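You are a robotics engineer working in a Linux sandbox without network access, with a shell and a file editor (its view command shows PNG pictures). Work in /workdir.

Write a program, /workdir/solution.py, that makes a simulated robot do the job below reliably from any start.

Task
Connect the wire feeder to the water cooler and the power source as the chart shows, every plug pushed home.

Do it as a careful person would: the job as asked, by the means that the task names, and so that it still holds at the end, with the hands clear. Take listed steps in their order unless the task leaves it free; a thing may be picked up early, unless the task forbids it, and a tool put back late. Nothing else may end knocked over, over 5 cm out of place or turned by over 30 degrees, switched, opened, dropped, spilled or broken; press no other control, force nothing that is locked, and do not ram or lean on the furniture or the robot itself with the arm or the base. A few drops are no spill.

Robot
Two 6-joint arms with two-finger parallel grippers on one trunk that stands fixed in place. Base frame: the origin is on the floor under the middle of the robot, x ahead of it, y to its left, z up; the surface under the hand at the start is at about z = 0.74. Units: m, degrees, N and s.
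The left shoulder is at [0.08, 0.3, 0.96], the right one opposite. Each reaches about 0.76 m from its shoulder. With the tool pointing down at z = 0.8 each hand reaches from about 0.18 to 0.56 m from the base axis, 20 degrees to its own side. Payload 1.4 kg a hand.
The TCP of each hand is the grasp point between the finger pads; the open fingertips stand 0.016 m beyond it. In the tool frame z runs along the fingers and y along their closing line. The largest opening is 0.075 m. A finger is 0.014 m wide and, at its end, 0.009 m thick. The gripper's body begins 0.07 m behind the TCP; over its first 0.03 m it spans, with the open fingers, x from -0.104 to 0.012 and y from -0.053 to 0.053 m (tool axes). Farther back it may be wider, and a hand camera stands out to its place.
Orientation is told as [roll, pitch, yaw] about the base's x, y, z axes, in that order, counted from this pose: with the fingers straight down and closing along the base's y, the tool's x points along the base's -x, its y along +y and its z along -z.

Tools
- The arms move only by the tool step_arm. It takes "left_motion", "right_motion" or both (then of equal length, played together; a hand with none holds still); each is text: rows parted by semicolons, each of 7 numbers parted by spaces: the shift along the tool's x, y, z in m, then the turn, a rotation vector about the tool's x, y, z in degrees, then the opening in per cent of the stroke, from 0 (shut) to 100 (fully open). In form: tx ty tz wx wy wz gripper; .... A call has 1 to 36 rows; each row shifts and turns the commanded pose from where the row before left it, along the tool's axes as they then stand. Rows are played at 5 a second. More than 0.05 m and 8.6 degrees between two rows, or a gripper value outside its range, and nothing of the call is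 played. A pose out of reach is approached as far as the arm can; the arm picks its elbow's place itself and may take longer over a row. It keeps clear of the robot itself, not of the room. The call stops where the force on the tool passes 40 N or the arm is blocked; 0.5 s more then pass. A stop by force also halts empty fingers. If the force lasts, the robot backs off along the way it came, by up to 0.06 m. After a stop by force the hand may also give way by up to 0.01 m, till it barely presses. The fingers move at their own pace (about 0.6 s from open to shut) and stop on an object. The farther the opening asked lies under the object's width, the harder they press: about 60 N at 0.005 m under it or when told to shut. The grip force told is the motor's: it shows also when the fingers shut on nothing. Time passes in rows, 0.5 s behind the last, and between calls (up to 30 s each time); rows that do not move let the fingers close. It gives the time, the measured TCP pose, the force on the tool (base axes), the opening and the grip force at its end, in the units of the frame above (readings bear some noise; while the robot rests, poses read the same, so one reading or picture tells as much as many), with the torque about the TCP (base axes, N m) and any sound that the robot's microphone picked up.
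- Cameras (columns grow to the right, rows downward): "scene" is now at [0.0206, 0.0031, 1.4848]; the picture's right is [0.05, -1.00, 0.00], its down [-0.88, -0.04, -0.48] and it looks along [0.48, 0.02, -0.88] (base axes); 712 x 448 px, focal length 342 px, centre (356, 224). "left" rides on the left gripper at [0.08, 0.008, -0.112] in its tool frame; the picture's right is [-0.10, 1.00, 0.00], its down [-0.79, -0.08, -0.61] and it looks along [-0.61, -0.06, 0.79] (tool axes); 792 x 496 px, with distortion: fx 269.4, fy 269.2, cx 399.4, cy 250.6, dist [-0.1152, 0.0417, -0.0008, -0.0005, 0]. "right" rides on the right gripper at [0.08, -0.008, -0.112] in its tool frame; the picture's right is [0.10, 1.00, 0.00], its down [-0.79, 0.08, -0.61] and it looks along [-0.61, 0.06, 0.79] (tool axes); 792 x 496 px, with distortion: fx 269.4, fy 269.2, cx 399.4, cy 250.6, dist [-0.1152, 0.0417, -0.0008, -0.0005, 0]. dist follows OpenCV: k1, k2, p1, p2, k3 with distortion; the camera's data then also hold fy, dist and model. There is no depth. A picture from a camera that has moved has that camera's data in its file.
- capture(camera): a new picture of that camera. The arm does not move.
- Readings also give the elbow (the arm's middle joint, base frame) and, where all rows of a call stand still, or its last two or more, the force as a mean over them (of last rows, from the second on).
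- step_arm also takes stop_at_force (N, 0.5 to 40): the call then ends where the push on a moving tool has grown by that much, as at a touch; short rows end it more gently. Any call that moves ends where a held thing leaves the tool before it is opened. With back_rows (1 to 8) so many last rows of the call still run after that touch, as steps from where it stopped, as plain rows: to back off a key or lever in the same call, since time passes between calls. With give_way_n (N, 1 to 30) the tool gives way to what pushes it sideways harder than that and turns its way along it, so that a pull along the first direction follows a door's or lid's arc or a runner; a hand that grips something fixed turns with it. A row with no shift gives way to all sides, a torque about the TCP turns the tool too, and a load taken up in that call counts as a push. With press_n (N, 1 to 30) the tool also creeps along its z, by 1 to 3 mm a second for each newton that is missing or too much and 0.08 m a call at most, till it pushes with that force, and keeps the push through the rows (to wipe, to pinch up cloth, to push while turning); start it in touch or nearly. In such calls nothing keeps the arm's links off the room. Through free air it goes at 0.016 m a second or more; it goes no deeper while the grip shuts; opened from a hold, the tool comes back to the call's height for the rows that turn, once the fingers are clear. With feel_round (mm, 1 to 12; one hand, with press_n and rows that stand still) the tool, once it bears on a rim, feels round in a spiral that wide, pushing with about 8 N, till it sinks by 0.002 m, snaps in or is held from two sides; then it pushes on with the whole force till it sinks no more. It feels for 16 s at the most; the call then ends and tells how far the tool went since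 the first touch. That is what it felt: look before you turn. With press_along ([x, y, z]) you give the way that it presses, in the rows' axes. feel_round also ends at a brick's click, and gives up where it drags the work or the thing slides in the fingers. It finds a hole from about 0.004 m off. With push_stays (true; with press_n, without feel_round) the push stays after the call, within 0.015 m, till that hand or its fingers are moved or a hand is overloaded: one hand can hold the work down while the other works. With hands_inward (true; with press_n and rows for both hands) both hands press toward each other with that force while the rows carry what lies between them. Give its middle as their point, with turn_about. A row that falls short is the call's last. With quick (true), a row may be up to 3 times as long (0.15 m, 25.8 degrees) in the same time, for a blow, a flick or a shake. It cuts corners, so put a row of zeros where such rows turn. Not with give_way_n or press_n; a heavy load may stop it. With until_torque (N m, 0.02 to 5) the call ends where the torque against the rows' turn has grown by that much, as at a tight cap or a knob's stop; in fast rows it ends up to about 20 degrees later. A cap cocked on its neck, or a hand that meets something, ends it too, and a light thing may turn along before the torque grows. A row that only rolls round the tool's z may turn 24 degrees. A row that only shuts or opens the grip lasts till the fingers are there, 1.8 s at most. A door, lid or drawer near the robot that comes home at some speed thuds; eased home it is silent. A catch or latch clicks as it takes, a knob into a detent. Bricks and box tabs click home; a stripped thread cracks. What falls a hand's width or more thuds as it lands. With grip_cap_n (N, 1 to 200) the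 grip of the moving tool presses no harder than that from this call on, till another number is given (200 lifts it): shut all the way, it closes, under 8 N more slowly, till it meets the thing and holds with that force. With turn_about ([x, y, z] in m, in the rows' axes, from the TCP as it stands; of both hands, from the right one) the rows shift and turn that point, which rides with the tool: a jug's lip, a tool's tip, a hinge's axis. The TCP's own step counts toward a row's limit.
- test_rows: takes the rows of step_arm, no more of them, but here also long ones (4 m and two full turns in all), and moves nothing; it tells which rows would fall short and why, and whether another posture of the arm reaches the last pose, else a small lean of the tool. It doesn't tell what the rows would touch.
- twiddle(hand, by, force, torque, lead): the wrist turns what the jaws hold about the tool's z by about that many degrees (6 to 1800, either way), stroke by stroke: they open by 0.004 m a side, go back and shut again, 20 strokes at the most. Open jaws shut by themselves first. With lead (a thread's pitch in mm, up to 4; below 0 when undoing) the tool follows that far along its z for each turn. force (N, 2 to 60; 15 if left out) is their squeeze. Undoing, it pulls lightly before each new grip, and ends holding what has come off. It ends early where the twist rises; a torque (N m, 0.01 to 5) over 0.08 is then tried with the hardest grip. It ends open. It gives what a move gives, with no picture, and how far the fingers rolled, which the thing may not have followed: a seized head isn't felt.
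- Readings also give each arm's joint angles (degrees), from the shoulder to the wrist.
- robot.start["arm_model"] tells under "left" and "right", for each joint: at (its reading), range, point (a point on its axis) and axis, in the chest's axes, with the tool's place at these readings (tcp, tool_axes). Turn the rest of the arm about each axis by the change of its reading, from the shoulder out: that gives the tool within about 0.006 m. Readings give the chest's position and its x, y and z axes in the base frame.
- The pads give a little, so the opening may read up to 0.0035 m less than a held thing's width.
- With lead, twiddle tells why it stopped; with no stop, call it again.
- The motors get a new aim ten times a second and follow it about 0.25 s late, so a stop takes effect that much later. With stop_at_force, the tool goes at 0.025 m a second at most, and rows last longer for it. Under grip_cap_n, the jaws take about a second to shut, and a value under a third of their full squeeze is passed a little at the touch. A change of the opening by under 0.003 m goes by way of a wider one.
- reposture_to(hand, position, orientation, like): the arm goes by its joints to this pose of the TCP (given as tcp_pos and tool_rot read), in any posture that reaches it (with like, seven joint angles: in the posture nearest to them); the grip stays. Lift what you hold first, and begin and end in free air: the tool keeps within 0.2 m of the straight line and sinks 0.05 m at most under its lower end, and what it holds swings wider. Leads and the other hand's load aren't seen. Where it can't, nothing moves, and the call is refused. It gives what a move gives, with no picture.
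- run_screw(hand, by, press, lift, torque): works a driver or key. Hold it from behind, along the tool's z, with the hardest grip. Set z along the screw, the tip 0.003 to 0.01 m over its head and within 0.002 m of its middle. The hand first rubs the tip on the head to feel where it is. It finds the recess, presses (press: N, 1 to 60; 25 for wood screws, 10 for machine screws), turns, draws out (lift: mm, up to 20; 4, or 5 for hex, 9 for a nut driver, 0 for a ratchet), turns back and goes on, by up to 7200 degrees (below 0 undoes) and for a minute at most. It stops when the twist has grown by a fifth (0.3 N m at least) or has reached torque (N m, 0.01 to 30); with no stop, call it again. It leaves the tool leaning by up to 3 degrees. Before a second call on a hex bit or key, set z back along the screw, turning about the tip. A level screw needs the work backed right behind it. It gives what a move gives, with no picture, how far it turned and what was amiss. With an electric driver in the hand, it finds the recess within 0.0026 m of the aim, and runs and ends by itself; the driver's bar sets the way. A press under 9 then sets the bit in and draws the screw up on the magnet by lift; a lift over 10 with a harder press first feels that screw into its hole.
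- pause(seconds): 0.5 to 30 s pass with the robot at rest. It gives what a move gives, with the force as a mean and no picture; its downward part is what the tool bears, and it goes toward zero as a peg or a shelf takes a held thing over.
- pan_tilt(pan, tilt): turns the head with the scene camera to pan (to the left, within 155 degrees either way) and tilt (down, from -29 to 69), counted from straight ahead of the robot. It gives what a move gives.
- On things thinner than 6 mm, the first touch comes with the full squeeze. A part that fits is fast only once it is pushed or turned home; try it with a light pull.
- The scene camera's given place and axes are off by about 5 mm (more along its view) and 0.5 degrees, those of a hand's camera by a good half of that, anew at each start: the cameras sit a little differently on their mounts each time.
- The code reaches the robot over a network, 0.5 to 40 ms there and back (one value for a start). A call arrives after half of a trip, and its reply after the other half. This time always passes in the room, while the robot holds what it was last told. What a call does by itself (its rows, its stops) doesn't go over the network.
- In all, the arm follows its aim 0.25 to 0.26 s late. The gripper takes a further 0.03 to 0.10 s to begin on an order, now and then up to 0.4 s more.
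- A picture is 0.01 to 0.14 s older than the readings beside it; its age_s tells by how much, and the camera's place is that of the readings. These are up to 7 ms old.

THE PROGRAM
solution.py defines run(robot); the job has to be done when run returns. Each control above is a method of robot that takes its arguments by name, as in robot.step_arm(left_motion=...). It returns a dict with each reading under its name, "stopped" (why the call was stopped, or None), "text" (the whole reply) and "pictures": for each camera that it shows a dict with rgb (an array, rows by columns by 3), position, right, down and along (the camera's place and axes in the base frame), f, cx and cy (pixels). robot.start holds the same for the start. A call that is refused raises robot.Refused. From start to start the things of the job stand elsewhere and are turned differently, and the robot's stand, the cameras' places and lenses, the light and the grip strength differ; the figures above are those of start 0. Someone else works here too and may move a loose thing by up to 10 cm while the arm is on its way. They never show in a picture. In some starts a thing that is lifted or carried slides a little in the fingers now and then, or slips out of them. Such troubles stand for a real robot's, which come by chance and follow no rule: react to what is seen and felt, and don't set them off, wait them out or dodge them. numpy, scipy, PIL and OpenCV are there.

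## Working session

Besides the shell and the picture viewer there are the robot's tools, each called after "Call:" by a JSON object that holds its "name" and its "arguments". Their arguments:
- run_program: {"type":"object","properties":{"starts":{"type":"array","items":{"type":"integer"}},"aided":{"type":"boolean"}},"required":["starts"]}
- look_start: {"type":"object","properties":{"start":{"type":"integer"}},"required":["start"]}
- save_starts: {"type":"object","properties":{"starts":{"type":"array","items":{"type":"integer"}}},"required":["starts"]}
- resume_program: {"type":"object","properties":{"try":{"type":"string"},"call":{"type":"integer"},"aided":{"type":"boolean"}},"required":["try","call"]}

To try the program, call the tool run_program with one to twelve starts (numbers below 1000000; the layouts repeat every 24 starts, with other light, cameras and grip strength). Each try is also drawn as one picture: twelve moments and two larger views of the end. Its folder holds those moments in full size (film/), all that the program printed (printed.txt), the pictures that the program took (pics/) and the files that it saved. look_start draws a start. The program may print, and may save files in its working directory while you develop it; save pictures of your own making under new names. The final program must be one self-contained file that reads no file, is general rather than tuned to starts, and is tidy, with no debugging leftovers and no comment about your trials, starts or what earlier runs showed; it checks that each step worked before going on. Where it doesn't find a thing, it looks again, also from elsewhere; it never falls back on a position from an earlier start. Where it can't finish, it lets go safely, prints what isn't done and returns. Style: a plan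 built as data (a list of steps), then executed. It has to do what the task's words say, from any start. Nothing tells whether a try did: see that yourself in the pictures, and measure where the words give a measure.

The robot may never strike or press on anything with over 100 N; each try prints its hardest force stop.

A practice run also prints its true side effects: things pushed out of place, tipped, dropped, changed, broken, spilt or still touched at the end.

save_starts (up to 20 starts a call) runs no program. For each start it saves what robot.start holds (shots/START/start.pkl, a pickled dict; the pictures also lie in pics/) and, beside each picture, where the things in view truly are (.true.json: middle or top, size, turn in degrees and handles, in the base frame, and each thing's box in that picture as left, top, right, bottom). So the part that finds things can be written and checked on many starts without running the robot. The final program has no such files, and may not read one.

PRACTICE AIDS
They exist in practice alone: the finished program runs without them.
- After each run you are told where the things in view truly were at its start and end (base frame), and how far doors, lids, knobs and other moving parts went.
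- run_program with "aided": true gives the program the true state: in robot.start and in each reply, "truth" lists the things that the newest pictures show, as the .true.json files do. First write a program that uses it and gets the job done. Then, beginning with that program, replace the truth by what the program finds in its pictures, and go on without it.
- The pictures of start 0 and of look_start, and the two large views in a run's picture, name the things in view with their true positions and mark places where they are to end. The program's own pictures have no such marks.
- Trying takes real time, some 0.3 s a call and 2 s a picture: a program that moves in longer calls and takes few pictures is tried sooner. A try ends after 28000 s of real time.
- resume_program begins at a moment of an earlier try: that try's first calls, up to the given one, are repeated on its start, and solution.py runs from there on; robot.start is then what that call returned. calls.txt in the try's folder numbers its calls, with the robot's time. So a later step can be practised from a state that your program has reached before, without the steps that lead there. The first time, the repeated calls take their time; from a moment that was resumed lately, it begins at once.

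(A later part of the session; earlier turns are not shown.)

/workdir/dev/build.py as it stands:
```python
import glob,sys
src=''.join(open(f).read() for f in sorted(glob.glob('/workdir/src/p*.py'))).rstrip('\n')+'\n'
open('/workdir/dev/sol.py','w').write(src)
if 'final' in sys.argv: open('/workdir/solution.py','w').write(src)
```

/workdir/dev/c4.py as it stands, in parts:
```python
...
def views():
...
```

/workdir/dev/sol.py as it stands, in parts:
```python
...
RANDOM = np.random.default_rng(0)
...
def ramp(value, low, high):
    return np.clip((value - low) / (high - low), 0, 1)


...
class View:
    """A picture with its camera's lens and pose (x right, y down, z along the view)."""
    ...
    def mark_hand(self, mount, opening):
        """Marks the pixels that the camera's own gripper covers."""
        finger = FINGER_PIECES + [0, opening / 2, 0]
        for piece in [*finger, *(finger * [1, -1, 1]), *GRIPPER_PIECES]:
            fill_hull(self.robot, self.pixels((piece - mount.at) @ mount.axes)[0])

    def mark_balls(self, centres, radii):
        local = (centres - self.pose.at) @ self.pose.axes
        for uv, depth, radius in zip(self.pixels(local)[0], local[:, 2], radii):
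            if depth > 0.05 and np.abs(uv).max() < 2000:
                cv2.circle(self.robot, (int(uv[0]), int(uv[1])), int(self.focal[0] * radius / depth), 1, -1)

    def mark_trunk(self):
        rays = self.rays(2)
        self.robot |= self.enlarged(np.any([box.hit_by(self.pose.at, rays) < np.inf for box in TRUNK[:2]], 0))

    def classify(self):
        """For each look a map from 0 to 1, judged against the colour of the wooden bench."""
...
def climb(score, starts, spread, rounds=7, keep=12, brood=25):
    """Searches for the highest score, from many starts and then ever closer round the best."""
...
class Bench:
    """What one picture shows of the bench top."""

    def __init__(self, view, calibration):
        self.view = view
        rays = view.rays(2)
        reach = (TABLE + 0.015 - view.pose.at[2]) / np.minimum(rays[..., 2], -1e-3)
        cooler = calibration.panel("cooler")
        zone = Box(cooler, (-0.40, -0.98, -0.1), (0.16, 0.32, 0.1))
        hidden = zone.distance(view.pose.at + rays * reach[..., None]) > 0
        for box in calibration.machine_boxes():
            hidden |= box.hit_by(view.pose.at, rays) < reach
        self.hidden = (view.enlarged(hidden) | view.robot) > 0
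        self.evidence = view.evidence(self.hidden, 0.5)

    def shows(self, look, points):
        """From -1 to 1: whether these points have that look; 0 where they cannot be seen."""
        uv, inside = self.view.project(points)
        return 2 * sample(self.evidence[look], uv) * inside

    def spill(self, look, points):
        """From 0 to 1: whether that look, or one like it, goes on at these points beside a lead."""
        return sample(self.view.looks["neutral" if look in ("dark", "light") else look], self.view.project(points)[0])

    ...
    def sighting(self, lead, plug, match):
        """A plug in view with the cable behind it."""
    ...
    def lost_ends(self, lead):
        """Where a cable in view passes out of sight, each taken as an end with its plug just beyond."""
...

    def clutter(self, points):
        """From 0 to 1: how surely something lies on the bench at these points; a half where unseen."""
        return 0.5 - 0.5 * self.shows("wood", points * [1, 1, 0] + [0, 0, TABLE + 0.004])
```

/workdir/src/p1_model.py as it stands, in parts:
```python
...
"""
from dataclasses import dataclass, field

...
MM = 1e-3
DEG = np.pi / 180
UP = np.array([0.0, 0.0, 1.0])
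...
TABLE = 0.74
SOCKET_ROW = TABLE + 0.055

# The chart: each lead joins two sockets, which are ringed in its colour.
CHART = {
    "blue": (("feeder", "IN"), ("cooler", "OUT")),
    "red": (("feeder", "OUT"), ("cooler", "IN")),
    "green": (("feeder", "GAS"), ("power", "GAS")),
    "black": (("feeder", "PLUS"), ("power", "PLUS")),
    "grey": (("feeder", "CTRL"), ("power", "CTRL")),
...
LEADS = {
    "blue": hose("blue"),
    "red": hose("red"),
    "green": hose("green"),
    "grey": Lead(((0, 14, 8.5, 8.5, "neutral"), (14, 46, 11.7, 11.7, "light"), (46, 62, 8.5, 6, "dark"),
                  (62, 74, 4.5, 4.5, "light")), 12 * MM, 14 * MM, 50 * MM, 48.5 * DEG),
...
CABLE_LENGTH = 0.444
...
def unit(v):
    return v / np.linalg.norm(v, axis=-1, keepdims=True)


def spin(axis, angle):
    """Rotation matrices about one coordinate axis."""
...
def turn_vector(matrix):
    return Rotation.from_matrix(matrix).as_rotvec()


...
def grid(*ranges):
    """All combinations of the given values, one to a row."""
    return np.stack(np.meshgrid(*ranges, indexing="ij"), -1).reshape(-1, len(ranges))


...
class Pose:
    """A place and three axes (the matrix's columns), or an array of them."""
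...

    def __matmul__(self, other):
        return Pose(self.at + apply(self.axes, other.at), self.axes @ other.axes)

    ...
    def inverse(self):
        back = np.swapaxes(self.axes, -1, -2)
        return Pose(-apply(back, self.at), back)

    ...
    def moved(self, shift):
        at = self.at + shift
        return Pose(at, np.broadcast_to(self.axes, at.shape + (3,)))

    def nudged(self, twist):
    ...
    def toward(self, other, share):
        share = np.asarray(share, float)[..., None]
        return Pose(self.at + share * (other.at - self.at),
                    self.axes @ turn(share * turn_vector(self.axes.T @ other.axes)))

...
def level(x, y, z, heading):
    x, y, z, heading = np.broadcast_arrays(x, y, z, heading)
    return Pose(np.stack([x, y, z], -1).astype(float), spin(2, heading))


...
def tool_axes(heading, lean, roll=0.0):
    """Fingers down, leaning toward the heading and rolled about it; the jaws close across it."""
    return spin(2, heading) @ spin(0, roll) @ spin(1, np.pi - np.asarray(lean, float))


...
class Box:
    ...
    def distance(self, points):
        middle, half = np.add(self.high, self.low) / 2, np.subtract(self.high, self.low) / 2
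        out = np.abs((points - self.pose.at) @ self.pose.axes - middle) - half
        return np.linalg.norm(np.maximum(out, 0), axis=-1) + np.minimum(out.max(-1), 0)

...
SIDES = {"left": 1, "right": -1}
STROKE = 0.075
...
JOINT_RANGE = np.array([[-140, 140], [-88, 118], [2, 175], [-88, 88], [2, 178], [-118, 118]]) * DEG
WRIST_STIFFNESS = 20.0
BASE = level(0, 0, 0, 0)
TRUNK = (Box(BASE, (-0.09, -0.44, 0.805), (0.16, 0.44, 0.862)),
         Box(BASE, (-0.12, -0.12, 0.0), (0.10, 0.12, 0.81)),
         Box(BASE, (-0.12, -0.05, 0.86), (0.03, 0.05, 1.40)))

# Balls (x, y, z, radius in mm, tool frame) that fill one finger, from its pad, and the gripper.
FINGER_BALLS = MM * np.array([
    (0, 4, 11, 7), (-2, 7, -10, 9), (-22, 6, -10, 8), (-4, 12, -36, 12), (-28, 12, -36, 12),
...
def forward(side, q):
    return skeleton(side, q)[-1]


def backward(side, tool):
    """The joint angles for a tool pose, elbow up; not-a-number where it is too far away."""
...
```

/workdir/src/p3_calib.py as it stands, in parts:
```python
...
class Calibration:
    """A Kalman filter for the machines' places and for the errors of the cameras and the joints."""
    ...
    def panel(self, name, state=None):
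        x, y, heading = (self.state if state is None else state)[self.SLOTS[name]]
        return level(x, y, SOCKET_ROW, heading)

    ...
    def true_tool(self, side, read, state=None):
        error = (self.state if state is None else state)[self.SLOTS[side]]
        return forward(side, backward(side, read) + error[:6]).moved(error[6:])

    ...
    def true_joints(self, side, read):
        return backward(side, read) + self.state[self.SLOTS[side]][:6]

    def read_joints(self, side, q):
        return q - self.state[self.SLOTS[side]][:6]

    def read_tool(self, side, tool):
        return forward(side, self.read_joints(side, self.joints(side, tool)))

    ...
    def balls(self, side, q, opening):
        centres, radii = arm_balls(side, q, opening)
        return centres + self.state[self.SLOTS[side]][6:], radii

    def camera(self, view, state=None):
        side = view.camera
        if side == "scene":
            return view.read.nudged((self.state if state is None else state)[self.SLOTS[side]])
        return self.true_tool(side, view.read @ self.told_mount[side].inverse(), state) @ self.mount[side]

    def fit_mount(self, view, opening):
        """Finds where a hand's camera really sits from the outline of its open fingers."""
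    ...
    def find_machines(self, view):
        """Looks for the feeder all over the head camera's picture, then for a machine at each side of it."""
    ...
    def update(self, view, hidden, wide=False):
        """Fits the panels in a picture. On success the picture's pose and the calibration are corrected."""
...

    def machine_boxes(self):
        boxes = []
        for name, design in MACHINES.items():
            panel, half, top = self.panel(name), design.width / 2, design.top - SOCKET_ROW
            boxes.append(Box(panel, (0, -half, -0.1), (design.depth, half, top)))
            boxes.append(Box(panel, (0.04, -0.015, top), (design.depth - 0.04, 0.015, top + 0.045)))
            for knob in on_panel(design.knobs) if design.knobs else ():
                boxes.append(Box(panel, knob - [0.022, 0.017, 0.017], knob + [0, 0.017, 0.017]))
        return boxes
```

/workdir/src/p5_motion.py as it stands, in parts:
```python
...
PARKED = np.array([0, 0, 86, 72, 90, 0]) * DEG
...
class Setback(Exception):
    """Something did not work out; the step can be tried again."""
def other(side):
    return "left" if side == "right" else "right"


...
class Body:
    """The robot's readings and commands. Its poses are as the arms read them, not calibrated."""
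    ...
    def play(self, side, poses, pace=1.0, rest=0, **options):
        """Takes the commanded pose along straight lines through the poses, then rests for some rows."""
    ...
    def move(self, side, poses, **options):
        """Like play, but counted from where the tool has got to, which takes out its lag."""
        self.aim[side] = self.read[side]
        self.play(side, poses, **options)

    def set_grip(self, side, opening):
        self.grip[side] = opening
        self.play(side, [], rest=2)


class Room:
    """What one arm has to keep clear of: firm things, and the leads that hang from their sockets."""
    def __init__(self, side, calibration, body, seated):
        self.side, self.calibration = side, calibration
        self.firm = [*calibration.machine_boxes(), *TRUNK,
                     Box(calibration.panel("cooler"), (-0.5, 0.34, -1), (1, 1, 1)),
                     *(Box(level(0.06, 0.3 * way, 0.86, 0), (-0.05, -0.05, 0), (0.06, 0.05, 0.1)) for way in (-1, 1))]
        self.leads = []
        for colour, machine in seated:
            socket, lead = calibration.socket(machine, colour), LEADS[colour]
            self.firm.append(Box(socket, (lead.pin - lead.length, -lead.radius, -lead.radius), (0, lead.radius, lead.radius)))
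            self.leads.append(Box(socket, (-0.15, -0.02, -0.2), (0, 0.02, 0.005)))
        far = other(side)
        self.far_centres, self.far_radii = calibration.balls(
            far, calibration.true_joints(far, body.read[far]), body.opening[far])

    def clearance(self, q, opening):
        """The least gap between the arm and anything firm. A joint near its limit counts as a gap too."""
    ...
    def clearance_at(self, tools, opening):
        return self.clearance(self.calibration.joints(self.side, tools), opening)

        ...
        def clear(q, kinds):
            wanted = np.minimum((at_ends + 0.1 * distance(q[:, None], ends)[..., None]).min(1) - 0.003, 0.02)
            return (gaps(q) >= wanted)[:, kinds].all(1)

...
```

```bash
cd /workdir; python3 - <<'E'
p='src/p4_leads.py'; s=open(p).read()
s=s.replace('''    def __init__(self, view, calibration):
        self.view = view
''','''    def __init__(self, view, calibration, seated=()):
        self.view = view
''').replace("for box in calibration.machine_boxes():\n            hidden","for box in calibration.boxes(seated):\n            hidden")
old=s[s.index('    def clutter('):]
new='''    def cable_near(self, lead, pose):
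        """The stretch of cable that lies nearest to where it is expected, and how well it shows."""
        along = np.linspace(-0.025, 0.025, 9)

        def pose_at(x):
            return pose @ level(0, x[:, 0], 0, x[:, 1])

        def score(x):
            stretch = pose_at(x)
            on = self.shows(lead.look, stretch.points(grid(along, np.array([-0.7, 0, 0.7]) * lead.cable_radius, [0])))
            beside = self.spill(lead.look, stretch.points(grid(along, np.array([-2, 2]) * lead.cable_radius, [0])))
            return on.mean(1) - beside.mean(1) - 4 * np.abs(x[:, 0])

        x, shown = climb(score, grid(np.arange(-0.03, 0.031, 0.002), np.arange(-24, 25, 8) * DEG), [0.001, 3 * DEG], 4)
        return pose_at(x[None])[0], shown

    def clutter(self, lead, poses, radius):
        """From 0 to 1: how much of other leads lies where the fingers would come down beside these poses."""
        aside = (np.asarray(radius)[..., None] + [0.005, 0.010])[..., None] * [-1, 1]
        local = np.stack(np.broadcast_arrays(np.array([-0.006, 0.002, 0.01])[:, None, None], aside[..., None, :, :], 0), -1)
        points = poses.points(local.reshape(local.shape[:-4] + (-1, 3)))
        points[..., 2] = TABLE + 0.006
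        looks = {other.look for other in LEADS.values()} - {lead.look}
        return np.minimum(3 * np.max([self.shows(look, points) for look in looks], 0).clip(0).mean(-1), 1)


'''
s=s.replace(old,new); open(p,'w').write(s)
p='src/p3_calib.py'; s=open(p).read()
s=s.replace('''    def machine_boxes(self):
        boxes = []
''','''    def boxes(self, seated):
        """The machines with their handles and knobs, and the plugs that sit in them."""
        boxes = []
        for colour, name in seated:
            lead = LEADS[colour]
            boxes.append(Box(self.socket(name, colour), (lead.pin - lead.length, -lead.radius, -lead.radius),
                             (0, lead.radius, lead.radius)))
''')
open(p,'w').write(s)
p='src/p5_motion.py'; s=open(p).read()
old=s[s.index('        self.firm = ['):s.index('        far = other(side)')]
new='''        self.firm = [*calibration.boxes(seated), *TRUNK, *SHOULDERS,
                     Box(calibration.panel("cooler"), (-0.5, WALL + 0.02, -1), (1, 1, 1))]
        self.leads = [Box(calibration.socket(machine, colour), (-0.15, -0.02, -0.2), (0, 0.02, 0.005))
                      for colour, machine in seated]
'''
s=s.replace(old,new); open(p,'w').write(s)
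p='src/p4_leads.py'; s=open(p).read()
s=s.replace('(0.16, 0.32, 0.1)','(0.16, WALL, 0.1)'); open(p,'w').write(s)
p='src/p1_model.py'; s=open(p).read()
s=s.replace('''SOCKET_ROW = TABLE + 0.055
''','''SOCKET_ROW = TABLE + 0.055
WALL = 0.32  # from the middle of the cooler to the bench's left end
''').replace('''
# Balls (x, y, z''','''SHOULDERS = tuple(Box(level(0.06, 0.3 * way, 0.86, 0), (-0.05, -0.05, 0), (0.06, 0.05, 0.1)) for way in (-1, 1))

# Balls (x, y, z''')
open(p,'w').write(s)
E
cat > src/p6_holds.py <<'E'
# ------------------------------------------------------------------------------ choosing holds

ENOUGH_ROOM = 0.002
PLENTY_OF_ROOM = 0.014


def grasp(spine, radius, lean, roll):
    """The tool that holds a lying lead there, with a fingertip on the bench, and the tool lifted from there."""
    axes = tool_axes(spine.heading, lean, roll)
    upward = (spin(2, spine.heading) @ spin(0, roll))[..., 2]
    height = 0.007 * np.abs(axes[..., 2, 0]) + (radius + 0.003) * np.abs(axes[..., 2, 1]) - 0.015 * axes[..., 2, 2]
    tool = Pose(spine.at + ((TABLE + height - spine.at[..., 2]) / upward[..., 2])[..., None] * upward, axes)
    return tool, tool.moved(0.065 * upward - 0.012 * spine.ahead)


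def open_for(radius):
    return 2 * radius + 0.013


@dataclass
class Hold:
    """A way to take a lead off the bench: by its plug, ready to plug it in, or only to lay it elsewhere."""
    side: str
    colour: str
    sighting: Sighting
    spine: Pose
    behind: float
    radius: float
    lean: float
    roll: float
    ready: bool
    merit: float

    @property
    def lead(self):
        return LEADS[self.colour]

    @property
    def tools(self):
        return grasp(self.spine, self.radius, self.lean, self.roll)


def nominal_plug(lead, roll=0.0):
    """Where a plug lies in the tool's frame when it is held ready."""
    tool, _ = grasp(level(0, 0, TABLE + lead.radius, 0), lead.radius, lead.lean, roll)
    return tool.inverse() @ Pose(np.array([lead.hold_at, 0, TABLE + lead.radius]), spin(0, roll))


def room_to_grasp(room, spine, radius, lean, roll):
    tool, above = grasp(spine, radius, lean, roll)
    opening = open_for(np.max(radius))
    return np.minimum(np.minimum(room.clearance_at(tool, opening), room.clearance_at(above, opening)), PLENTY_OF_ROOM)


def plugging_pose(room, lead, socket, held):
    """The socket, rolled about its axis so that the hand has most room, and how much that is."""
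    rolls = np.arange(-45, 46, 5) * DEG
    mouths = socket @ Pose(np.zeros(3), spin(0, rolls))
    gap = np.min([room.clearance_at(mouths.moved(depth * socket.ahead) @ held.inverse(), opening)
                  for depth, opening in ((lead.pin, open_for(lead.radius)), (-0.04, 2 * lead.radius))], 0)
    best = np.argmax(np.minimum(gap, PLENTY_OF_ROOM) - 0.006 * np.abs(rolls))
    return mouths[best], gap[best]


def ready_holds(room, colour, sighting):
    lead = LEADS[colour]
    rolls = np.arange(-30, 31, 7.5) * DEG
    spine = sighting.plug @ level(-lead.hold_at, 0, 0, 0)
    gap = room_to_grasp(room, spine, lead.radius, lead.lean, rolls)
    clutter = sighting.bench.clutter(lead, spine, lead.radius)
    merit = gap - 0.012 * np.abs(rolls) - 0.008 * clutter + 0.008 * sighting.match
    return [Hold(room.side, colour, sighting, spine, lead.hold_at, lead.radius, lead.lean, rolls[i], True, merit[i])
            for i in np.flatnonzero(gap > ENOUGH_ROOM)]


def moving_holds(room, colour, sighting):
    lead = LEADS[colour]
    body_end = max(part[1] for part in lead.parts if part[2] * MM > 0.9 * lead.radius) * MM
    on_body = sighting.behind < body_end - 0.004
    usable = np.flatnonzero(sighting.shown & (on_body | (sighting.behind > lead.length + 0.015)))
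    usable = np.r_[usable[:8], usable[8:30:2]]
    index, flip, lean, roll = grid(usable, (0, np.pi), np.arange(-20, 41, 20) * DEG, np.arange(-30, 31, 15) * DEG).T
    index = index.astype(int)
    spine = sighting.spine[index] @ level(0, 0, 0, flip)
    radius = np.where(on_body, lead.radius, lead.cable_radius)[index]
    gap = room_to_grasp(room, spine, radius, lean, roll)
    merit = (gap - 0.014 * np.abs(roll) - 0.002 * np.abs(lean) - 0.05 * sighting.behind[index]
             - 0.015 * sighting.bench.clutter(lead, spine, radius) + 0.008 * sighting.match)
    return [Hold(room.side, colour, sighting, spine[i], sighting.behind[index[i]], radius[i], lean[i], roll[i], False,
                 merit[i]) for i in np.flatnonzero(gap > ENOUGH_ROOM)]


def better_place(hold, rooms, takers, tether):
    """The hold, moved to where it lays its plug in the open, so that one of the takers can then hold it ready."""
    lead, calibration = hold.lead, rooms[hold.side].calibration
    steps = np.arange(-0.24, 0.241, 0.03)
    dx, dy, swing = grid(steps, steps, np.arange(-90, 91, 30) * DEG).T
    x, y, _ = hold.spine.at
    moves = level(x + dx, y + dy, 0, swing) @ level(-x, -y, 0, 0)
    spines, plugs = moves @ hold.spine, moves @ hold.sighting.plug @ level(-lead.hold_at, 0, 0, 0)
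    open_bench = Box(calibration.panel("feeder"), (-0.21, -0.5, -1), (-0.07, 0.4, 1))
    slack = ramp(hold.behind - lead.length, 0.02, 0.15)
    merit = (-0.02 * np.hypot(dx, dy) - (0.001 + 0.01 * slack) * np.abs(swing) - 0.3 * open_bench.distance(plugs.at).clip(0)
             - 0.3 * (0.26 + 0.04 * slack - plugs.at[:, 0]).clip(0) - 0.1 * (0.03 - np.hypot(dx, dy)).clip(0))
    if tether is not None:
        merit -= (np.linalg.norm(spines.at - tether[0], axis=1) - tether[1] + 0.03).clip(0)
    keep = np.argsort(-merit)[:600]
    spines, plugs, merit = spines[keep], plugs[keep], merit[keep]
    gap = room_to_grasp(rooms[hold.side], spines, hold.radius, hold.lean, hold.roll)
    merit += np.where(gap > ENOUGH_ROOM, gap, -1)
    merit += np.max([room_to_grasp(rooms[side], plugs, lead.radius, lead.lean, 0.0).clip(-0.03) for side in takers], 0)
    merit -= 0.008 * sum(hold.sighting.bench.clutter(lead, plugs, radius) for radius in (0.0, 0.012, 0.024))
    best = np.argmax(merit)
    return replace(hold, spine=spines[best]) if gap[best] > ENOUGH_ROOM else None


E
sed -i 's/^from dataclasses import dataclass, field$/from dataclasses import dataclass, field, replace/' src/p1_model.py
cat > src/p7_job.py <<'E'
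# ------------------------------------------------------------------------------ the job

STILL = level(0, 0, 0, 0)
SEARCH = MM * np.array([(0, 0.7), (0, 3.2), (0, -1.8), (2.5, 0.7), (-2.5, 0.7), (0, 5.7), (2.5, 3.2), (-2.5, 3.2),
                        (0, -4.3), (2.5, -1.8), (-2.5, -1.8)])


class Job:
    def __init__(self, robot):
        self.robot = robot
        self.body = Body(robot)
        self.calibration = Calibration({side: self.body.read[side].inverse() @ View(side, robot.start["pictures"][side]).read
                                        for side in SIDES})
        self.drift = {side: STILL for side in SIDES}
        self.mounted = set()
        self.seated = []
        self.hold = None
        self.way_out = {}
        self.attempt = 0

    # --- seeing

    def view(self, camera, picture=None):
        """A picture with its pose, its looks and the robot marked in it."""
        view = View(camera, picture or self.robot.capture(camera=camera)["pictures"][camera])
        if camera in SIDES and camera not in self.mounted and self.body.opening[camera] > STROKE - 0.002:
            if self.calibration.fit_mount(view, STROKE):
                self.mounted.add(camera)
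        view.pose = self.calibration.camera(view)
        view.mark_trunk()
        for side in SIDES:
            if side == camera:
                view.mark_hand(self.calibration.mount[side], self.body.opening[side])
            else:
                centres, radii = self.calibration.balls(side, self.joints(side), self.body.opening[side])
                view.mark_balls(centres, radii + 0.008)
        view.classify()
        return view

    def look(self, camera, picture=None, wide=False):
        """A picture that has also been used to correct the calibration."""
        view = self.view(camera, picture)
        view.anchored = self.calibration.update(view, view.robot, wide)
        if camera in SIDES:
            self.drift[camera] = view.pose @ self.calibration.camera(view).inverse()
        return view

    def bench(self, camera):
        return Bench(self.look(camera), self.calibration, self.seated)

    # --- moving

    def joints(self, side):
        return self.calibration.true_joints(side, self.body.read[side])

    def tool(self, side):
        return self.drift[side] @ self.calibration.true_tool(side, self.body.read[side])

    def as_read(self, side, tool):
        read = self.calibration.read_tool(side, self.drift[side].inverse() @ tool)
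        if np.isnan(read.at).any():
            raise Setback(f"a place is out of the {side} arm's reach")
        return read

    def room(self, side):
        return Room(side, self.calibration, self.body, self.seated)

    def tether(self, colour, behind):
        """Where the lead's other end is fixed, if it is, and how far the hand may go from there."""
        lead = LEADS[colour]
        for machine in (machine for seated, machine in self.seated if seated == colour):
            anchor = self.calibration.socket(machine, colour) @ level(lead.pin - lead.length, 0, 0, 0)
            return anchor.at, CABLE_LENGTH + lead.length - behind - 0.03
        return None

    def go(self, side, goal, tether=None):
        """Takes an arm by a clear way to a tool pose or to joint angles."""
        if isinstance(goal, Pose):
            goal = self.calibration.joints(side, goal)
        opening = max(self.body.opening[side], self.body.grip[side])
        route = self.room(side).route(self.joints(side), goal, opening, tether)
        self.drift[side] = STILL
        self.body.move(side, forward(side, self.calibration.read_joints(side, route)), rest=1)

    def glide(self, side, *tools, pace=0.5, rest=0):
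        self.body.move(side, [self.as_read(side, tool) for tool in tools], pace=pace, rest=rest)

    def settle(self, side, tool, within=0.0007):
        """Glides to a pose, and makes up for what the soft joints leave short."""
        for _ in range(3):
            self.glide(side, tool, rest=1)
            if np.linalg.norm(self.tool(side).at - tool.at) < within:
                break

    def park(self, side):
        if np.abs(self.calibration.read_joints(side, self.joints(side)) - PARKED).max() > 6 * DEG:
            self.go(side, PARKED + self.joints(side) - self.calibration.read_joints(side, self.joints(side)))

    def let_go(self):
        """Lays down what is held, opens, backs away and parks both arms."""
        hold, self.hold = self.hold, None
        if hold is not None and hold.side not in self.way_out and self.body.opening[hold.side] > 0.004:
            tool, above = hold.tools
            self.go(hold.side, above, self.tether(hold.colour, hold.behind))
            self.way_out[hold.side] = above
            self.glide(hold.side, tool.moved(0.001 * UP))
        if hold is not None:
            self.body.set_grip(hold.side, max(open_for(hold.radius), self.body.opening[hold.side] + 0.008))
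        while self.way_out:
            self.glide(*self.way_out.popitem())
        for side in SIDES:
            self.park(side)

    # --- the steps

    def get_bearings(self):
        """Finds the machines, and the errors of the cameras and of the arms."""
        pictures = self.robot.start["pictures"]
        view = self.view("scene", pictures["scene"])
        self.calibration.find_machines(view)
        if self.calibration.update(view, view.robot):
            for side in SIDES:
                self.look(side, pictures[side], wide=True)
        for side in SIDES:
            self.park(side)
        view = self.view("scene")
        self.calibration.update(view, view.robot)
        for side in SIDES:
            room = self.room(side)
            back, aside = grid(np.arange(0.1, 0.2, 0.02), np.arange(0, 0.3, 0.04)).T
            places = self.calibration.panel("feeder") @ level(-back, SIDES[side] * aside, 0.06, 0)
            tools = Pose(places.at, tool_axes(places.heading, 47 * DEG))
            best = np.argmax(np.minimum(room.clearance_at(tools, STROKE), 0.035) - 0.05 * back - 0.02 * np.abs(aside - 0.12))
            self.go(side, tools[best])
            self.look(side, wide=True)
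            self.park(side)

    def takers(self, rooms, colour, machine):
        """The arms that can push this plug in."""
        lead, socket = LEADS[colour], self.calibration.socket(machine, colour)
        return [side for side in SIDES if plugging_pose(rooms[side], lead, socket, nominal_plug(lead))[1] > ENOUGH_ROOM]

    def choose_hold(self, colour, machine):
        lead, socket = LEADS[colour], self.calibration.socket(machine, colour)
        rooms = {side: self.room(side) for side in SIDES}
        takers = self.takers(rooms, colour, machine)
        if not takers:
            raise Setback("no arm has room at the socket")
        partner = next(self.calibration.socket(name, colour) for name, _ in CHART[colour] if name != machine)

        def merit(hold):
            outward = hold.sighting.plug.ahead @ unit(socket.at - partner.at)
            near = np.linalg.norm(socket.at[:2] - [0.06, 0.3 * SIDES[hold.side]])
            return hold.merit + 0.006 * outward - 0.01 * near + 0.001 * self.attempt * RANDOM.normal()

        bench = self.bench("scene")
        sightings = [bench.sighting(lead, plug, match) for plug, match in bench.plugs(lead) if match > 0.25]
        holds = [hold for side in takers for sighting in sightings for hold in ready_holds(rooms[side], colour, sighting)]
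        if not holds:
            sightings = sightings or bench.lost_ends(lead)
            holds = [hold for side in SIDES for sighting in sightings for hold in moving_holds(rooms[side], colour, sighting)]
        if not holds:
            raise Setback(f"no {colour} lead is in reach")
        return max(holds, key=merit)

    def aim_again(self, hold):
        """The hold, corrected by a look from close above."""
        bench, lead = self.bench(hold.side), hold.lead
        if hold.behind > lead.length:
            spine, shown = bench.cable_near(lead, hold.spine)
            options = [spine] if shown > 0.3 else []
        else:
            within = hold.sighting.plug.inverse() @ hold.spine
            options = [plug @ within for plug, match in bench.plugs(lead, hold.spine.at) if match > 0.25]
        for spine in options:
            if np.linalg.norm(spine.at - hold.spine.at) < 0.035 and spine.ahead @ hold.spine.ahead > np.cos(25 * DEG):
                if room_to_grasp(self.room(hold.side), spine, hold.radius, hold.lean, hold.roll) > -0.001:
                    return replace(hold, spine=spine)
        raise Setback(f"the {hold.colour} lead is not where it was seen")

    def pick_up(self, hold):
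        side = hold.side
        self.body.grip[side] = open_for(hold.radius)
        self.go(side, hold.tools[1])
        hold = self.aim_again(hold)
        tool, above = hold.tools
        self.way_out[side] = above
        self.glide(side, tool.toward(above, 0.8), tool.toward(above, 0.3), rest=1)
        self.glide(side, tool.moved(-0.003 * UP), pace=0.25)
        self.hold = hold
        self.body.set_grip(side, 0)
        if not -0.0045 < self.body.opening[side] - 2 * hold.radius < 0.002:
            raise Setback(f"the fingers did not close on the {hold.colour} lead alone")
        self.glide(side, self.way_out.pop(side))

    def see_plug_in_hand(self, hold):
        """Where the plug lies in the tool's frame, from a picture."""
        view, lead = self.look(hold.side), hold.lead
        nominal = nominal_plug(lead, hold.roll)
        return nominal

    def plug_in(self, machine):
        hold = self.hold
        side, colour, lead = hold.side, hold.colour, hold.lead
        held = nominal_plug(lead, hold.roll)
        mouth, _ = plugging_pose(self.room(side), lead, self.calibration.socket(machine, colour), held)
        self.go(side, mouth.moved(-0.035 * mouth.ahead - 0.012 * UP) @ held.inverse(), self.tether(colour, hold.behind))
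        held = self.see_plug_in_hand(hold)
        mouth, gap = plugging_pose(self.room(side), lead, self.calibration.socket(machine, colour), held)
        self.push_home(side, lead, mouth, held)
        self.seated.append((colour, machine))
        tool = self.tool(side)
        self.way_out[side] = tool.moved(0.035 * mouth.axes[:, 2] - 0.035 * mouth.ahead)

    def push_home(self, side, lead, mouth, held):
        def tool_at(depth, offset):
            return mouth.moved(depth * mouth.ahead + offset) @ held.inverse()

        def tip():
            return (self.tool(side) @ held).at - mouth.at

        for across, up in SEARCH:
            offset = across * np.cross(UP, mouth.ahead) + up * UP
            self.settle(side, tool_at(-0.007, offset))
            lag = self.body.read[side].inverse() @ self.body.aim[side]
            self.body.play(side, [self.as_read(side, tool_at(lead.pin - 0.004, offset)) @ lag], pace=0.08)
            if tip() @ mouth.ahead < 0.004:
                continue
            for force in (6, 11, 16, 21, 26):
                tool = tool_at(tip() @ mouth.ahead + 0.0015, offset)
                aim = self.loaded(side, self.as_read(side, tool), held.at, force * mouth.ahead) @ lag
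                self.body.play(side, [aim], pace=0.15, rest=1)
                if self.body.heard:
                    break
            snapped = "snap" in self.body.heard
            self.body.play(side, [self.body.read[side] @ lag], pace=0.3)
            if snapped:
                return
        raise Setback("the plug did not go in")

    def loaded(self, side, read, point, force):
        """The command that keeps the soft wrist at a pose while a point on the tool pushes with a force."""
        q = backward(side, read)
        places = forward(side, q + 1e-5 * np.vstack([np.zeros(6), np.eye(6)])).points([point])[:, 0]
        torque = (places[1:] - places[0]) / 1e-5 @ force
        return forward(side, q + torque / JOINT_STIFFNESS)

    def connect(self, colour, machine):
        for self.attempt in range(8):
            try:
                self.let_go()
                hold = self.choose_hold(colour, machine)
                if hold.ready:
                    self.pick_up(hold)
                    self.plug_in(machine)
                    return True
                rooms = {side: self.room(side) for side in SIDES}
                place = better_place(hold, rooms, self.takers(rooms, colour, machine), self.tether(colour, hold.behind))
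                self.pick_up(hold)
                self.hold = place or self.hold
            except Setback as setback:
                print(f"{colour} plug, {machine}: {setback}")
        return False


def make_plan():
    plan = [("get_bearings",)]
    plan += [("connect", colour, "feeder") for colour in ("blue", "green", "black", "red", "grey")]
    plan += [("connect", colour, CHART[colour][1][0]) for colour in ("red", "blue", "green", "black", "grey")]
    return plan + [("let_go",)]


def run(robot):
    job = Job(robot)
    for action, *details in make_plan():
        getattr(job, action)(*details)
E
sed -i 's/^WRIST_STIFFNESS = 20.0$/JOINT_STIFFNESS = np.array([400, 400, 400, 20, 20, 20])/' src/p1_model.py
cat > dev/harness.py <<'E'
"""dev harness: logs calls, snapshots the job; solution.py sets options and calls run"""
import sys,pickle,time,copy,functools,traceback,io
sys.path.insert(0,'/workdir/dev')
import sol; from sol import *
np.set_printoptions(precision=4,suppress=True,linewidth=200)
class Proxy:
    def __init__(s,robot,n=0):
        s.r=robot; s.start=robot.start; s.Refused=robot.Refused; s.n=n; s.log=[]; s.last=robot.start; s.truth=None
    def __getattr__(s,name):
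        if name.startswith('__'): raise AttributeError(name)
        def call(**kw):
            r=getattr(s.r,name)(**kw); s.n+=1
            if 'time_s' in r: s.last=r
            if 'truth' in r and name=='capture': s.truth=r['truth']
            s.log.append((s.n,name,kw,{k:v for k,v in r.items() if k!='pictures'}))
            for l in r['text'].split('\n'):
                if l and not l.startswith(('left_','right_','time_s','chest','head','truth','left joints','right joints','picture','stops so')) and name!='capture': say('   |',l[:200])
            return r
        return call
P=None
def say(*a): print(f'[{P.n} {P.last["time_s"]:.0f}s]',*a)
class Pk(pickle.Pickler):
    def persistent_id(s,o):
        if o is P: return 'robot'
        if isinstance(o,(Bench,View)): return 'none'
class Un(pickle.Unpickler):
    def persistent_load(s,i): return P if i=='robot' else None
def snap(job,tag,extra=None):
    with open(f'snap_{P.n:03d}_{tag}.pkl','wb') as f: Pk(f).dump((job,extra))
def load(f): return Un(open(f,'rb')).load()
def wrap(cls,name,before=None,after=None):
    f=getattr(cls,name)
    def g(self,*a,**k):
        if before: before(self,*a,**k)
        r=f(self,*a,**k)
        if after: after(self,r,*a,**k)
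        return r
    setattr(cls,name,g)
def tplug(colour,near):
    c=[t for t in (P.truth or []) if t['name']==colour+' plug' and 'centre' in t]
    return min(c,key=lambda t:np.linalg.norm(np.array(t['centre'])-near)) if c else None
def cmp(colour,plug):
    c=plug.at-plug.ahead*LEADS[colour].length/2; t=tplug(colour,c)
    return '' if t is None else f"truth-est {np.round((np.array(t['centre'])-c)@plug.axes*1e3,1)} yaw {t['yaw']}/{plug.heading/DEG:.1f} tilt {t['tilt']}"
def hs(h): return f"{h.side} {'ready' if h.ready else 'MOVE'} at {h.spine.at[:2].round(3)} hd {h.spine.heading/DEG:.0f} s {h.behind:.3f} lean {h.lean/DEG:.0f} roll {h.roll/DEG:.0f} m {h.merit*1e3:.1f} match {h.sighting.match:.2f}"
VERB=[0]
def hooks():
    wrap(Job,'choose_hold',after=lambda j,h,*a:say('hold',hs(h)))
    wrap(Job,'aim_again',after=lambda j,h,h0:say('aimed',np.round((h0.spine.inverse()@h.spine).at[:2]*1e3,1),f'{(h.spine.heading-h0.spine.heading)/DEG:.1f}',cmp(h.colour,h.spine@level(h.behind,0,0,0)) if h.ready else ''))
    def grip(b,r,side,o):
        if o==0:
            j=JOB[0]; e=j.hold.tools[0].inverse()@j.tool(side); say('shut',b.opening[side],'F',b.force[side],'tool err',np.round((j.tool(side).at-j.hold.tools[0].at)@j.hold.spine.axes*1e3,1),np.round(turn_vector(e.axes)/DEG,1))
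    wrap(Body,'set_grip',after=grip)
    def lk(j,v,cam,*a,**k):
        if cam!='scene':
            d=j.drift[cam]; t=j.calibration.true_tool(cam,j.body.read[cam])
            if VERB[0] or not v.anchored: say('look',cam,v.anchored,'drift',np.round(((d@t).at-t.at)*1e3,1),np.round(turn_vector(d.axes)/DEG,2),np.round(j.calibration.state[Calibration.SLOTS[cam]][:6]/DEG,1))
        snap(j,'look',(cam,v.pose))
    wrap(Job,'look',after=lk)
    wrap(Job,'see_plug_in_hand',after=lambda j,held,h:say('in hand',np.round((nominal_plug(h.lead,h.roll).inverse()@held).at*1e3,1),np.round(turn_vector(nominal_plug(h.lead,h.roll).axes.T@held.axes)/DEG,1),cmp(h.colour,j.tool(h.side)@held)))
    def ph(j,side,lead,mouth,held): snap(j,'push',(side,lead,mouth,held)); PUSH[:]=[side,mouth,held]; say('push roll',round(np.arcsin(mouth.axes[2,1])/DEG))
    wrap(Job,'push_home',before=ph,after=lambda *a:PUSH.clear())
    def pl(b,r,side,*a,**k):
        if PUSH and JOB[0].hold is not None and (VERB[0] or b.heard):
            t=PUSH[1].inverse()@JOB[0].tool(side)@PUSH[2]; say('   tip',np.round(t.at*1e3,1),np.round(turn_vector(t.axes)/DEG,1),'F',np.round(b.force[side]@PUSH[1].axes,1))
    wrap(Body,'play',after=pl)
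    wrap(Job,'let_go',before=lambda j:PUSH.clear())
JOB=[None];PUSH=[]
def start(robot,resume=None,verbose=0):
    global P
    VERB[0]=verbose; hooks()
    P=Proxy(robot,int(resume.split('snap_')[1].split('_')[0]) if resume else 0)
    if resume: job,extra=load(resume)
    else: job,extra=Job(P),None
    JOB[0]=job; return job,extra
def run(robot,resume=None,verbose=0,stop=99):
    job,first=start(robot,resume,verbose); t0=time.time()
    try:
        for i,(action,*d) in enumerate(make_plan()):
            if i<(first or 0) or i>stop: continue
            snap(job,f'step{i}',i); say('==',i,action,*d,f'real {time.time()-t0:.0f} cpu {time.process_time():.0f}'); getattr(job,action)(*d)
        say('seated',len(job.seated),f'real {time.time()-t0:.0f}')
    finally: finish()
def finish(): pickle.dump(P.log,open('log.pkl','wb'))
E
cat > solution.py <<'E'
import sys; sys.path.insert(0,'/workdir/dev')
import harness
def run(robot): harness.run(robot,verbose=1,stop=5)
E
python3 dev/build.py; cat > dev/t5.py <<'E'
import sys; sys.path.insert(0,'/workdir/dev')
from c4 import *
class Fake:
    class Refused(Exception): pass
R=views()
for n in map(int,sys.argv[1:]):
    s=pickle.load(open(f'/workdir/shots/{n}/start.pkl','rb')); r=Fake(); r.start=s
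    j=Job(r); v,C=view(n,'scene',R); j.calibration=C
    for h in SIDES: j.body.read[h]=forward(h,PARKED)
    B=Bench(v,C); j.bench=lambda c:B; line=f'{n:2d}'
    rooms={h:j.room(h) for h in SIDES}; t=time.time()
    for col in LEADS:
        line+=f' |{col[:4]} '+'/'.join(''.join(x[0] for x in j.takers(rooms,col,m)) or '-' for m,_ in CHART[col])
        for p,m in B.plugs(LEADS[col]):
            if m>0.25:
                S=B.sighting(LEADS[col],p,m); H=[h for side in SIDES for h in ready_holds(rooms[side],col,S)]
                if H: h=max(H,key=lambda h:h.merit); line+=f' {h.side[0]}{h.roll/DEG:.0f}'
                else:
                    H=[h for side in SIDES for h in moving_holds(rooms[side],col,S)]
                    if H: h=max(H,key=lambda h:h.merit); line+=f' MV({h.behind:.2f},{h.lean/DEG:.0f},{h.roll/DEG:.0f})'
                    else: line+=' NONE'
    print(line,round(time.time()-t),'park',[round(float(rooms[h].clearance(PARKED,0.075)),3) for h in SIDES])
E
(python3 dev/t5.py $(seq 0 11) > dev/a.txt 2>&1 & python3 dev/t5.py $(seq 12 23) > dev/b.txt 2>&1; wait); cat dev/a.txt dev/b.txt
```

```text
Traceback (most recent call last):
  File "/workdir/dev/t5.py", line 13, in <module>
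    line+=f' |{col[:4]} '+'/'.join(''.join(x[0] for x in j.takers(rooms,col,m)) or '-' for m,_ in CHART[col])
                          ~~~~~~~~^^^^^^^^^^^^^^^^^^^^^^^^^^^^^^^^^^^^^^^^^^^^^^^^^^^^^^^^^^^^^^^^^^^^^^^^^^^
  File "/workdir/dev/t5.py", line 13, in <genexpr>
    line+=f' |{col[:4]} '+'/'.join(''.join(x[0] for x in j.takers(rooms,col,m)) or '-' for m,_ in CHART[col])
                                                         ~~~~~~~~^^^^^^^^^^^^^
  File "/workdir/dev/sol.py", line 1332, in takers
    return [side for side in SIDES if plugging_pose(rooms[side], lead, socket, nominal_plug(lead))[1] > ENOUGH_ROOM]
                                      ~~~~~~~~~~~~~^^^^^^^^^^^^^^^^^^^^^^^^^^^^^^^^^^^^^^^^^^^^^^^
  File "/workdir/dev/sol.py", line 1134, in plugging_pose
    gap = np.min([room.clearance_at(mouths.moved(depth * socket.ahead) @ held.inverse(), opening)
                                    ~~~~~~~~~~~~^^^^^^^^^^^^^^^^^^^^^^
  File "/workdir/dev/sol.py", line 160, in moved
    return Pose(at, np.broadcast_to(self.axes, at.shape + (3,)))
                    ~~~~~~~~~~~~~~~^^^^^^^^^^^^^^^^^^^^^^^^^^^^
ValueError: input operand has more dimensions than allowed by the axis remapping
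Traceback (most recent call last):
  File "/workdir/dev/t5.py", line 13, in <module>
    line+=f' |{col[:4]} '+'/'.join(''.join(x[0] for x in j.takers(rooms,col,m)) or '-' for m,_ in CHART[col])
                          ~~~~~~~~^^^^^^^^^^^^^^^^^^^^^^^^^^^^^^^^^^^^^^^^^^^^^^^^^^^^^^^^^^^^^^^^^^^^^^^^^^^
  File "/workdir/dev/t5.py", line 13, in <genexpr>
    line+=f' |{col[:4]} '+'/'.join(''.join(x[0] for x in j.takers(rooms,col,m)) or '-' for m,_ in CHART[col])
                                                         ~~~~~~~~^^^^^^^^^^^^^
  File "/workdir/dev/sol.py", line 1332, in takers
    return [side for side in SIDES if plugging_pose(rooms[side], lead, socket, nominal_plug(lead))[1] > ENOUGH_ROOM]
                                      ~~~~~~~~~~~~~^^^^^^^^^^^^^^^^^^^^^^^^^^^^^^^^^^^^^^^^^^^^^^^
  File "/workdir/dev/sol.py", line 1134, in plugging_pose
    gap = np.min([room.clearance_at(mouths.moved(depth * socket.ahead) @ held.inverse(), opening)
                                    ~~~~~~~~~~~~^^^^^^^^^^^^^^^^^^^^^^
  File "/workdir/dev/sol.py", line 160, in moved
    return Pose(at, np.broadcast_to(self.axes, at.shape + (3,)))
                    ~~~~~~~~~~~~~~~^^^^^^^^^^^^^^^^^^^^^^^^^^^^
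ValueError: input operand has more dimensions than allowed by the axis remapping
```

```bash
cd /workdir; python3 - <<'E'
p='src/p1_model.py'; s=open(p).read()
s=s.replace('''    def __matmul__(self, other):''','''    def __post_init__(self):
        if self.at.shape != self.axes.shape[:-1]:
            shape = np.broadcast_shapes(self.at.shape, self.axes.shape[:-1])
            self.at, self.axes = np.broadcast_to(self.at, shape), np.broadcast_to(self.axes, shape + (3,))

    def __matmul__(self, other):''').replace('''        at = self.at + shift
        return Pose(at, np.broadcast_to(self.axes, at.shape + (3,)))
''','''        return Pose(self.at + shift, self.axes)
''')
open(p,'w').write(s)
E
python3 dev/build.py; (python3 dev/t5.py $(seq 0 11) > dev/a.txt 2>&1 & python3 dev/t5.py $(seq 12 23) > dev/b.txt 2>&1; wait); cat dev/a.txt dev/b.txt | cut -c1-220 | head -30
```

```text
 0 |blue lr/lr l-30 l0 |red lr/lr l0 l-15 |gree lr/lr r7 r0 |grey lr/lr r0 r0 |blac lr/lr 6 park [0.04, 0.034]
 1 |blue lr/lr l15 |red lr/lr r0 l0 |gree lr/lr r0 r0 |grey lr/lr l0 r0 |blac lr/r r0 l0 6 park [0.033, 0.028]
 2 |blue lr/lr l30 MV(0.03,-20,0) |red lr/lr r0 l0 |gree lr/r r0 r0 r0 |grey lr/r r0 |blac lr/r r0 r-15 6 park [0.042, 0.035]
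 3 |blue lr/lr r0 l30 |red lr/lr r0 l0 |gree lr/r l7 l0 |grey lr/r l0 r0 |blac lr/r r0 r0 6 park [0.039, 0.041]
 4 |blue lr/lr r-22 l30 |red lr/lr r0 l0 |gree lr/r r-30 |grey lr/r r0 r0 |blac lr/r r0 r0 6 park [0.04, 0.045]
 5 |blue lr/lr r-7 l15 |red lr/lr r0 l0 |gree lr/r r-15 r7 |grey lr/r r0 |blac lr/r r0 r0 6 park [0.042, 0.038]
 6 |blue lr/l l22 |red lr/lr l7 l0 |gree lr/lr r-7 |grey lr/lr l0 l-15 |blac lr/lr l0 r0 6 park [0.033, 0.047]
 7 |blue lr/l l15 l-7 r-30 |red lr/lr l7 l0 |gree lr/lr r-7 r30 |grey lr/lr r0 r0 |blac lr/r r0 l0 7 park [0.039, 0.036]
 8 |blue lr/l l-30 l30 r-30 |red lr/l r-15 l0 |gree lr/r r0 l7 |grey lr/lr r-22 r0 |blac lr/r r0 l0 7 park [0.039, 0.039]
 9 |blue lr/lr l15 |red lr/lr r0 l0 |gree lr/r r0 |grey lr/lr r0 r0 |blac lr/r r0 r0 6 park [0.039, 0.041]
10 |blue lr/lr MV(0.13,0,30) |red lr/lr l0 r0 |gree lr/r r-15 |grey lr/r r0 r0 |blac lr/r r0 r0 7 park [0.029, 0.033]
11 |blue lr/lr l30 |red lr/lr r0 r15 |gree lr/lr r-30 MV(0.03,-20,0) |grey lr/r r0 r0 |blac lr/r r0 r0 7 park [0.049, 0.038]
12 |blue l/- MV(0.14,0,30) l0 l-7 |red l/- l7 |gree l/l MV(0.24,0,15) l22 |grey l/l l0 r0 |blac l/l l0 8 park [0.057, 0.037]
13 |blue lr/l r-30 l15 |red lr/lr l0 l0 |gree lr/lr r0 |grey lr/lr r0 l0 |blac lr/lr l0 r0 5 park [0.038, 0.037]
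14 |blue lr/lr l15 r-15 |red lr/lr l0 l0 |gree lr/lr r-22 |grey lr/lr l-7 r0 |blac lr/lr r0 l0 5 park [0.036, 0.042]
15 |blue lr/lr MV(0.16,0,-15) l0 |red lr/lr r-22 r22 |gree lr/lr r-7 r15 |grey lr/r r0 r0 |blac lr/r r0 r0 7 park [0.044, 0.036]
16 |blue lr/lr l15 r-15 |red lr/lr l0 l0 |gree lr/r r-7 r15 |grey lr/r r0 r0 |blac lr/r l0 r0 6 park [0.04, 0.038]
17 |blue lr/lr l22 |red lr/lr l0 l-15 |gree lr/r r-7 r15 |grey lr/r r0 r0 |blac lr/r r0 l0 6 park [0.037, 0.046]
18 |blue lr/lr l22 |red lr/lr r0 l0 |gree lr/lr r0 r15 |grey lr/r r0 |blac lr/r r0 l0 6 park [0.039, 0.038]
19 |blue lr/l MV(0.03,20,-30) l30 |red lr/lr l0 l0 |gree lr/lr r0 l0 |grey lr/lr l0 r0 |blac lr/lr l0 r0 7 park [0.046, 0.039]
20 |blue lr/lr l30 |red lr/lr r0 l0 |gree lr/r r-7 |grey lr/r r0 r0 |blac lr/r l0 r7 6 park [0.042, 0.045]
21 |blue lr/lr l30 r-22 |red lr/lr l0 l0 |gree lr/r r-22 |grey lr/r r0 r0 |blac lr/r r0 l0 7 park [0.039, 0.043]
22 |blue lr/lr l15 |red lr/lr r0 l0 |gree lr/lr r0 r7 |grey lr/lr r0 |blac lr/lr MV(0.18,-20,0) 7 park [0.041, 0.047]
23 |blue lr/lr l22 MV(0.21,0,30) |red lr/lr l0 l0 |gree lr/r r-7 |grey lr/r r0 r0 |blac lr/r r0 l0 7 park [0.037, 0.033]
```

Call:
{"name": "run_program", "arguments": {"starts": [1], "aided": true}}

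```text
start 1: the program ran to its end; ended at 836 s after 545 calls; force stops 7, the hardest at 45 N; side effects: hook grey lead a is still touched; picture: runs/013_start1/film.png
truly, at the start (base frame, m): blue hose middle [0.431, 0.104, 0.746]; blue plug middle [0.42, 0.352, 0.749], turned -179.0 degrees; blue plug middle [0.441, -0.144, 0.749], turned 178.0 degrees; red hose middle [0.346, 0.027, 0.746]; red plug middle [0.358, 0.274, 0.749], turned 175.0 degrees; red plug middle [0.334, -0.221, 0.749], turned 176.0 degrees; green hose middle [0.359, -0.133, 0.746]; green plug middle [0.366, 0.115, 0.749], turned 8.0 degrees; green plug middle [0.351, -0.382, 0.749], turned 178.0 degrees; grey lead middle [0.301, -0.054, 0.746]; grey plug middle [0.305, 0.197, 0.752], turned 180.0 degrees; grey plug middle [0.301, -0.305, 0.752], turned 0.0 degrees; black lead middle [0.235, 0.0, 0.748]; black plug middle [0.241, 0.26, 0.753], turned -2.0 degrees; black plug middle [0.229, -0.261, 0.753], turned 179.0 degrees; water cooler middle [0.61, 0.25, 0.861], turned -90.0 degrees
truly, at the end (base frame, m): blue hose middle [0.336, 0.243, 0.76]; blue plug middle [0.298, 0.475, 0.749], turned -1.0 degrees; blue plug middle [0.489, 0.097, 0.794], turned 96.0 degrees; red hose middle [0.315, 0.076, 0.746]; red plug middle [0.269, 0.32, 0.749], turned -174.0 degrees; red plug middle [0.356, -0.168, 0.749], turned -172.0 degrees; green hose middle [0.335, -0.151, 0.76]; green plug middle [0.493, -0.014, 0.794], turned -3.0 degrees; green plug middle [0.304, -0.382, 0.749], turned -173.0 degrees; grey lead middle [0.299, -0.182, 0.784]; grey plug middle [0.477, -0.071, 0.859], turned -88.0 degrees; grey plug middle [0.209, -0.397, 0.752], turned 172.0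 degrees; black lead middle [0.245, -0.121, 0.74]; black plug middle [0.487, -0.124, 0.794], turned 96.0 degrees; wire feeder middle [0.642, -0.011, 0.861], turned -89.0 degrees; power source middle [0.634, -0.29, 0.871], turned -89.0 degrees
1 -1.3  5.5] [-0.  -0.3 -0.1] F [-13.2  -0.8   2.5]
[513 794s]    tip [17.7 -1.3  5.5] [-0.1  0.1  0. ] F [-17.5  -1.9   3.1]
[514 795s]    tip [18.4 -1.4  5.9] [ 0. -0. -0.] F [-20.2   1.7   3.8]
[515 797s]    tip [19.  -1.1  5.9] [ 0.   0.  -0.2] F [-25.1  -2.2   1.8]
[516 799s]    tip [15.1 -0.9  2.2] [-0.2  0.8 -0. ] F [ 2.5  1.6 -1.1]
[517 800s]    tip [-4.7  1.6 -3. ] [-0.  -0.4  0.3] F [ 3.3  1.8 -1.8]
[518 800s]    tip [-6.3 -0.4 -4.2] [ 0.1 -0.2 -0.4] F [ 0.5 -0.8 -0.9]
[519 802s]    tip [ 9.2 -2.  -3.3] [-0.1 -0.1 -0.6] F [-1.4 -0.3 -0.5]
[520 804s]    tip [15.7 -0.2  2.6] [ 0.7 -1.4 -0.4] F [-1.4  0.9 -1.5]
[521 805s]    tip [17.  -0.2 -0.7] [ 0.3 -0.5 -0. ] F [-12.8  -1.7   1. ]
[522 806s]    tip [18.1 -0.1 -0.9] [ 0.1 -0.   0.1] F [-16.6   0.9   2.5]
[523 807s]    tip [23.   0.7 -1.4] [ 1.1 -0.6  0.1] F [-5.5  2.2 -7.1]
[524 809s]    tip [27.8  0.8 -1. ] [ 0.9 -0.7 -0.1] F [-13.4   0.9  -7.6]
[525 811s]    tip [24.8  0.1 -4.1] [ 0.7 -0.1  0.3] F [-3.6 -0.   0.1]
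[526 812s]    tip [-2.4  5.   2.1] [ 0.9 -1.2 -0.4] F [ 3.   1.6 -2.6]
[527 813s]    tip [-7.3  1.2 -1.8] [-0.2  0.2 -0.3] F [ 2.1  1.1 -1.1]
[528 814s]    tip [-7.6  1.3 -2.6] [-0.3  0.4  0.2] F [ 1.1  1.8 -0.6]
[529 815s]    tip [ 8.4  1.7 -0.7] [-0.2 -0.2 -0. ] F [0.3 0.5 0. ]
[530 816s]    tip [15.3  1.7  5.7] [ 0.4 -1.7 -0.6] F [-4.1 -0.8 -1.5]
[531 818s]    tip [17.1  2.   2.3] [-0.1 -0.6 -0.1] F [-12.2  -1.4   1.5]
[532 819s]    tip [17.8  2.1  2. ] [-0.5 -0.2 -0.1] F [-19.3  -1.6   2.8]
[533 820s]    tip [18.5  2.2  2.4] [-0.3 -0.4 -0.1] F [-19.7   0.1   3. ]
[534 822s]    tip [19.2  2.   2.7] [-0.2 -0.2 -0. ] F [-26.8  -0.9   1.9]
[535 824s]    tip [15.4  2.4  1.2] [-0.5  0.7  0.4] F [-2.   0.5  0.8]
[536 824s]    tip [-3.6 -3.9 -0.2] [ 0.1 -0.9 -0.4] F [ 2.7  0.6 -1.9]
[537 825s]    tip [-6.2 -2.9 -1.1] [-0.  -0.3 -0.3] F [-1.1 -2.3  0.1]
[538 826s]    tip [-7.7 -2.7 -2.5] [-0.2 -0.1  0.1] F [-0.  -0.3 -0.3]
[539 828s]    tip [ 9.2 -2.5 -1.8] [ 0.1  0.  -0.1] F [-2.7 -1.5 -1. ]
[540 829s]    tip [15.4 -1.4  4.6] [ 0.6 -1.2 -0.5] F [-4.4 -1.3 -0.1]
[541 830s]    tip [17.2 -1.8  1.6] [ 0.1  0.  -0.2] F [-14.2  -1.3   2.1]
[542 832s]    tip [17.6 -1.3  1.6] [ 0.   0.2 -0.1] F [-17.4  -0.4   3. ]
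[543 833s]    tip [18.6 -1.7  1.7] [ 0.1  0.3 -0.1] F [-22.   -0.8   3.1]
[544 834s]    tip [19.4 -1.5  2. ] [ 0.4  0.3 -0.1] F [-29.1  -3.    2.7]
[545 836s]    tip [15.2 -1.3 -1. ] [0.4 1.2 0.2] F [-0.9  0.   0.9]
grey plug, feeder: the plug did not go in
[545 836s] seated 3 real 1391
```

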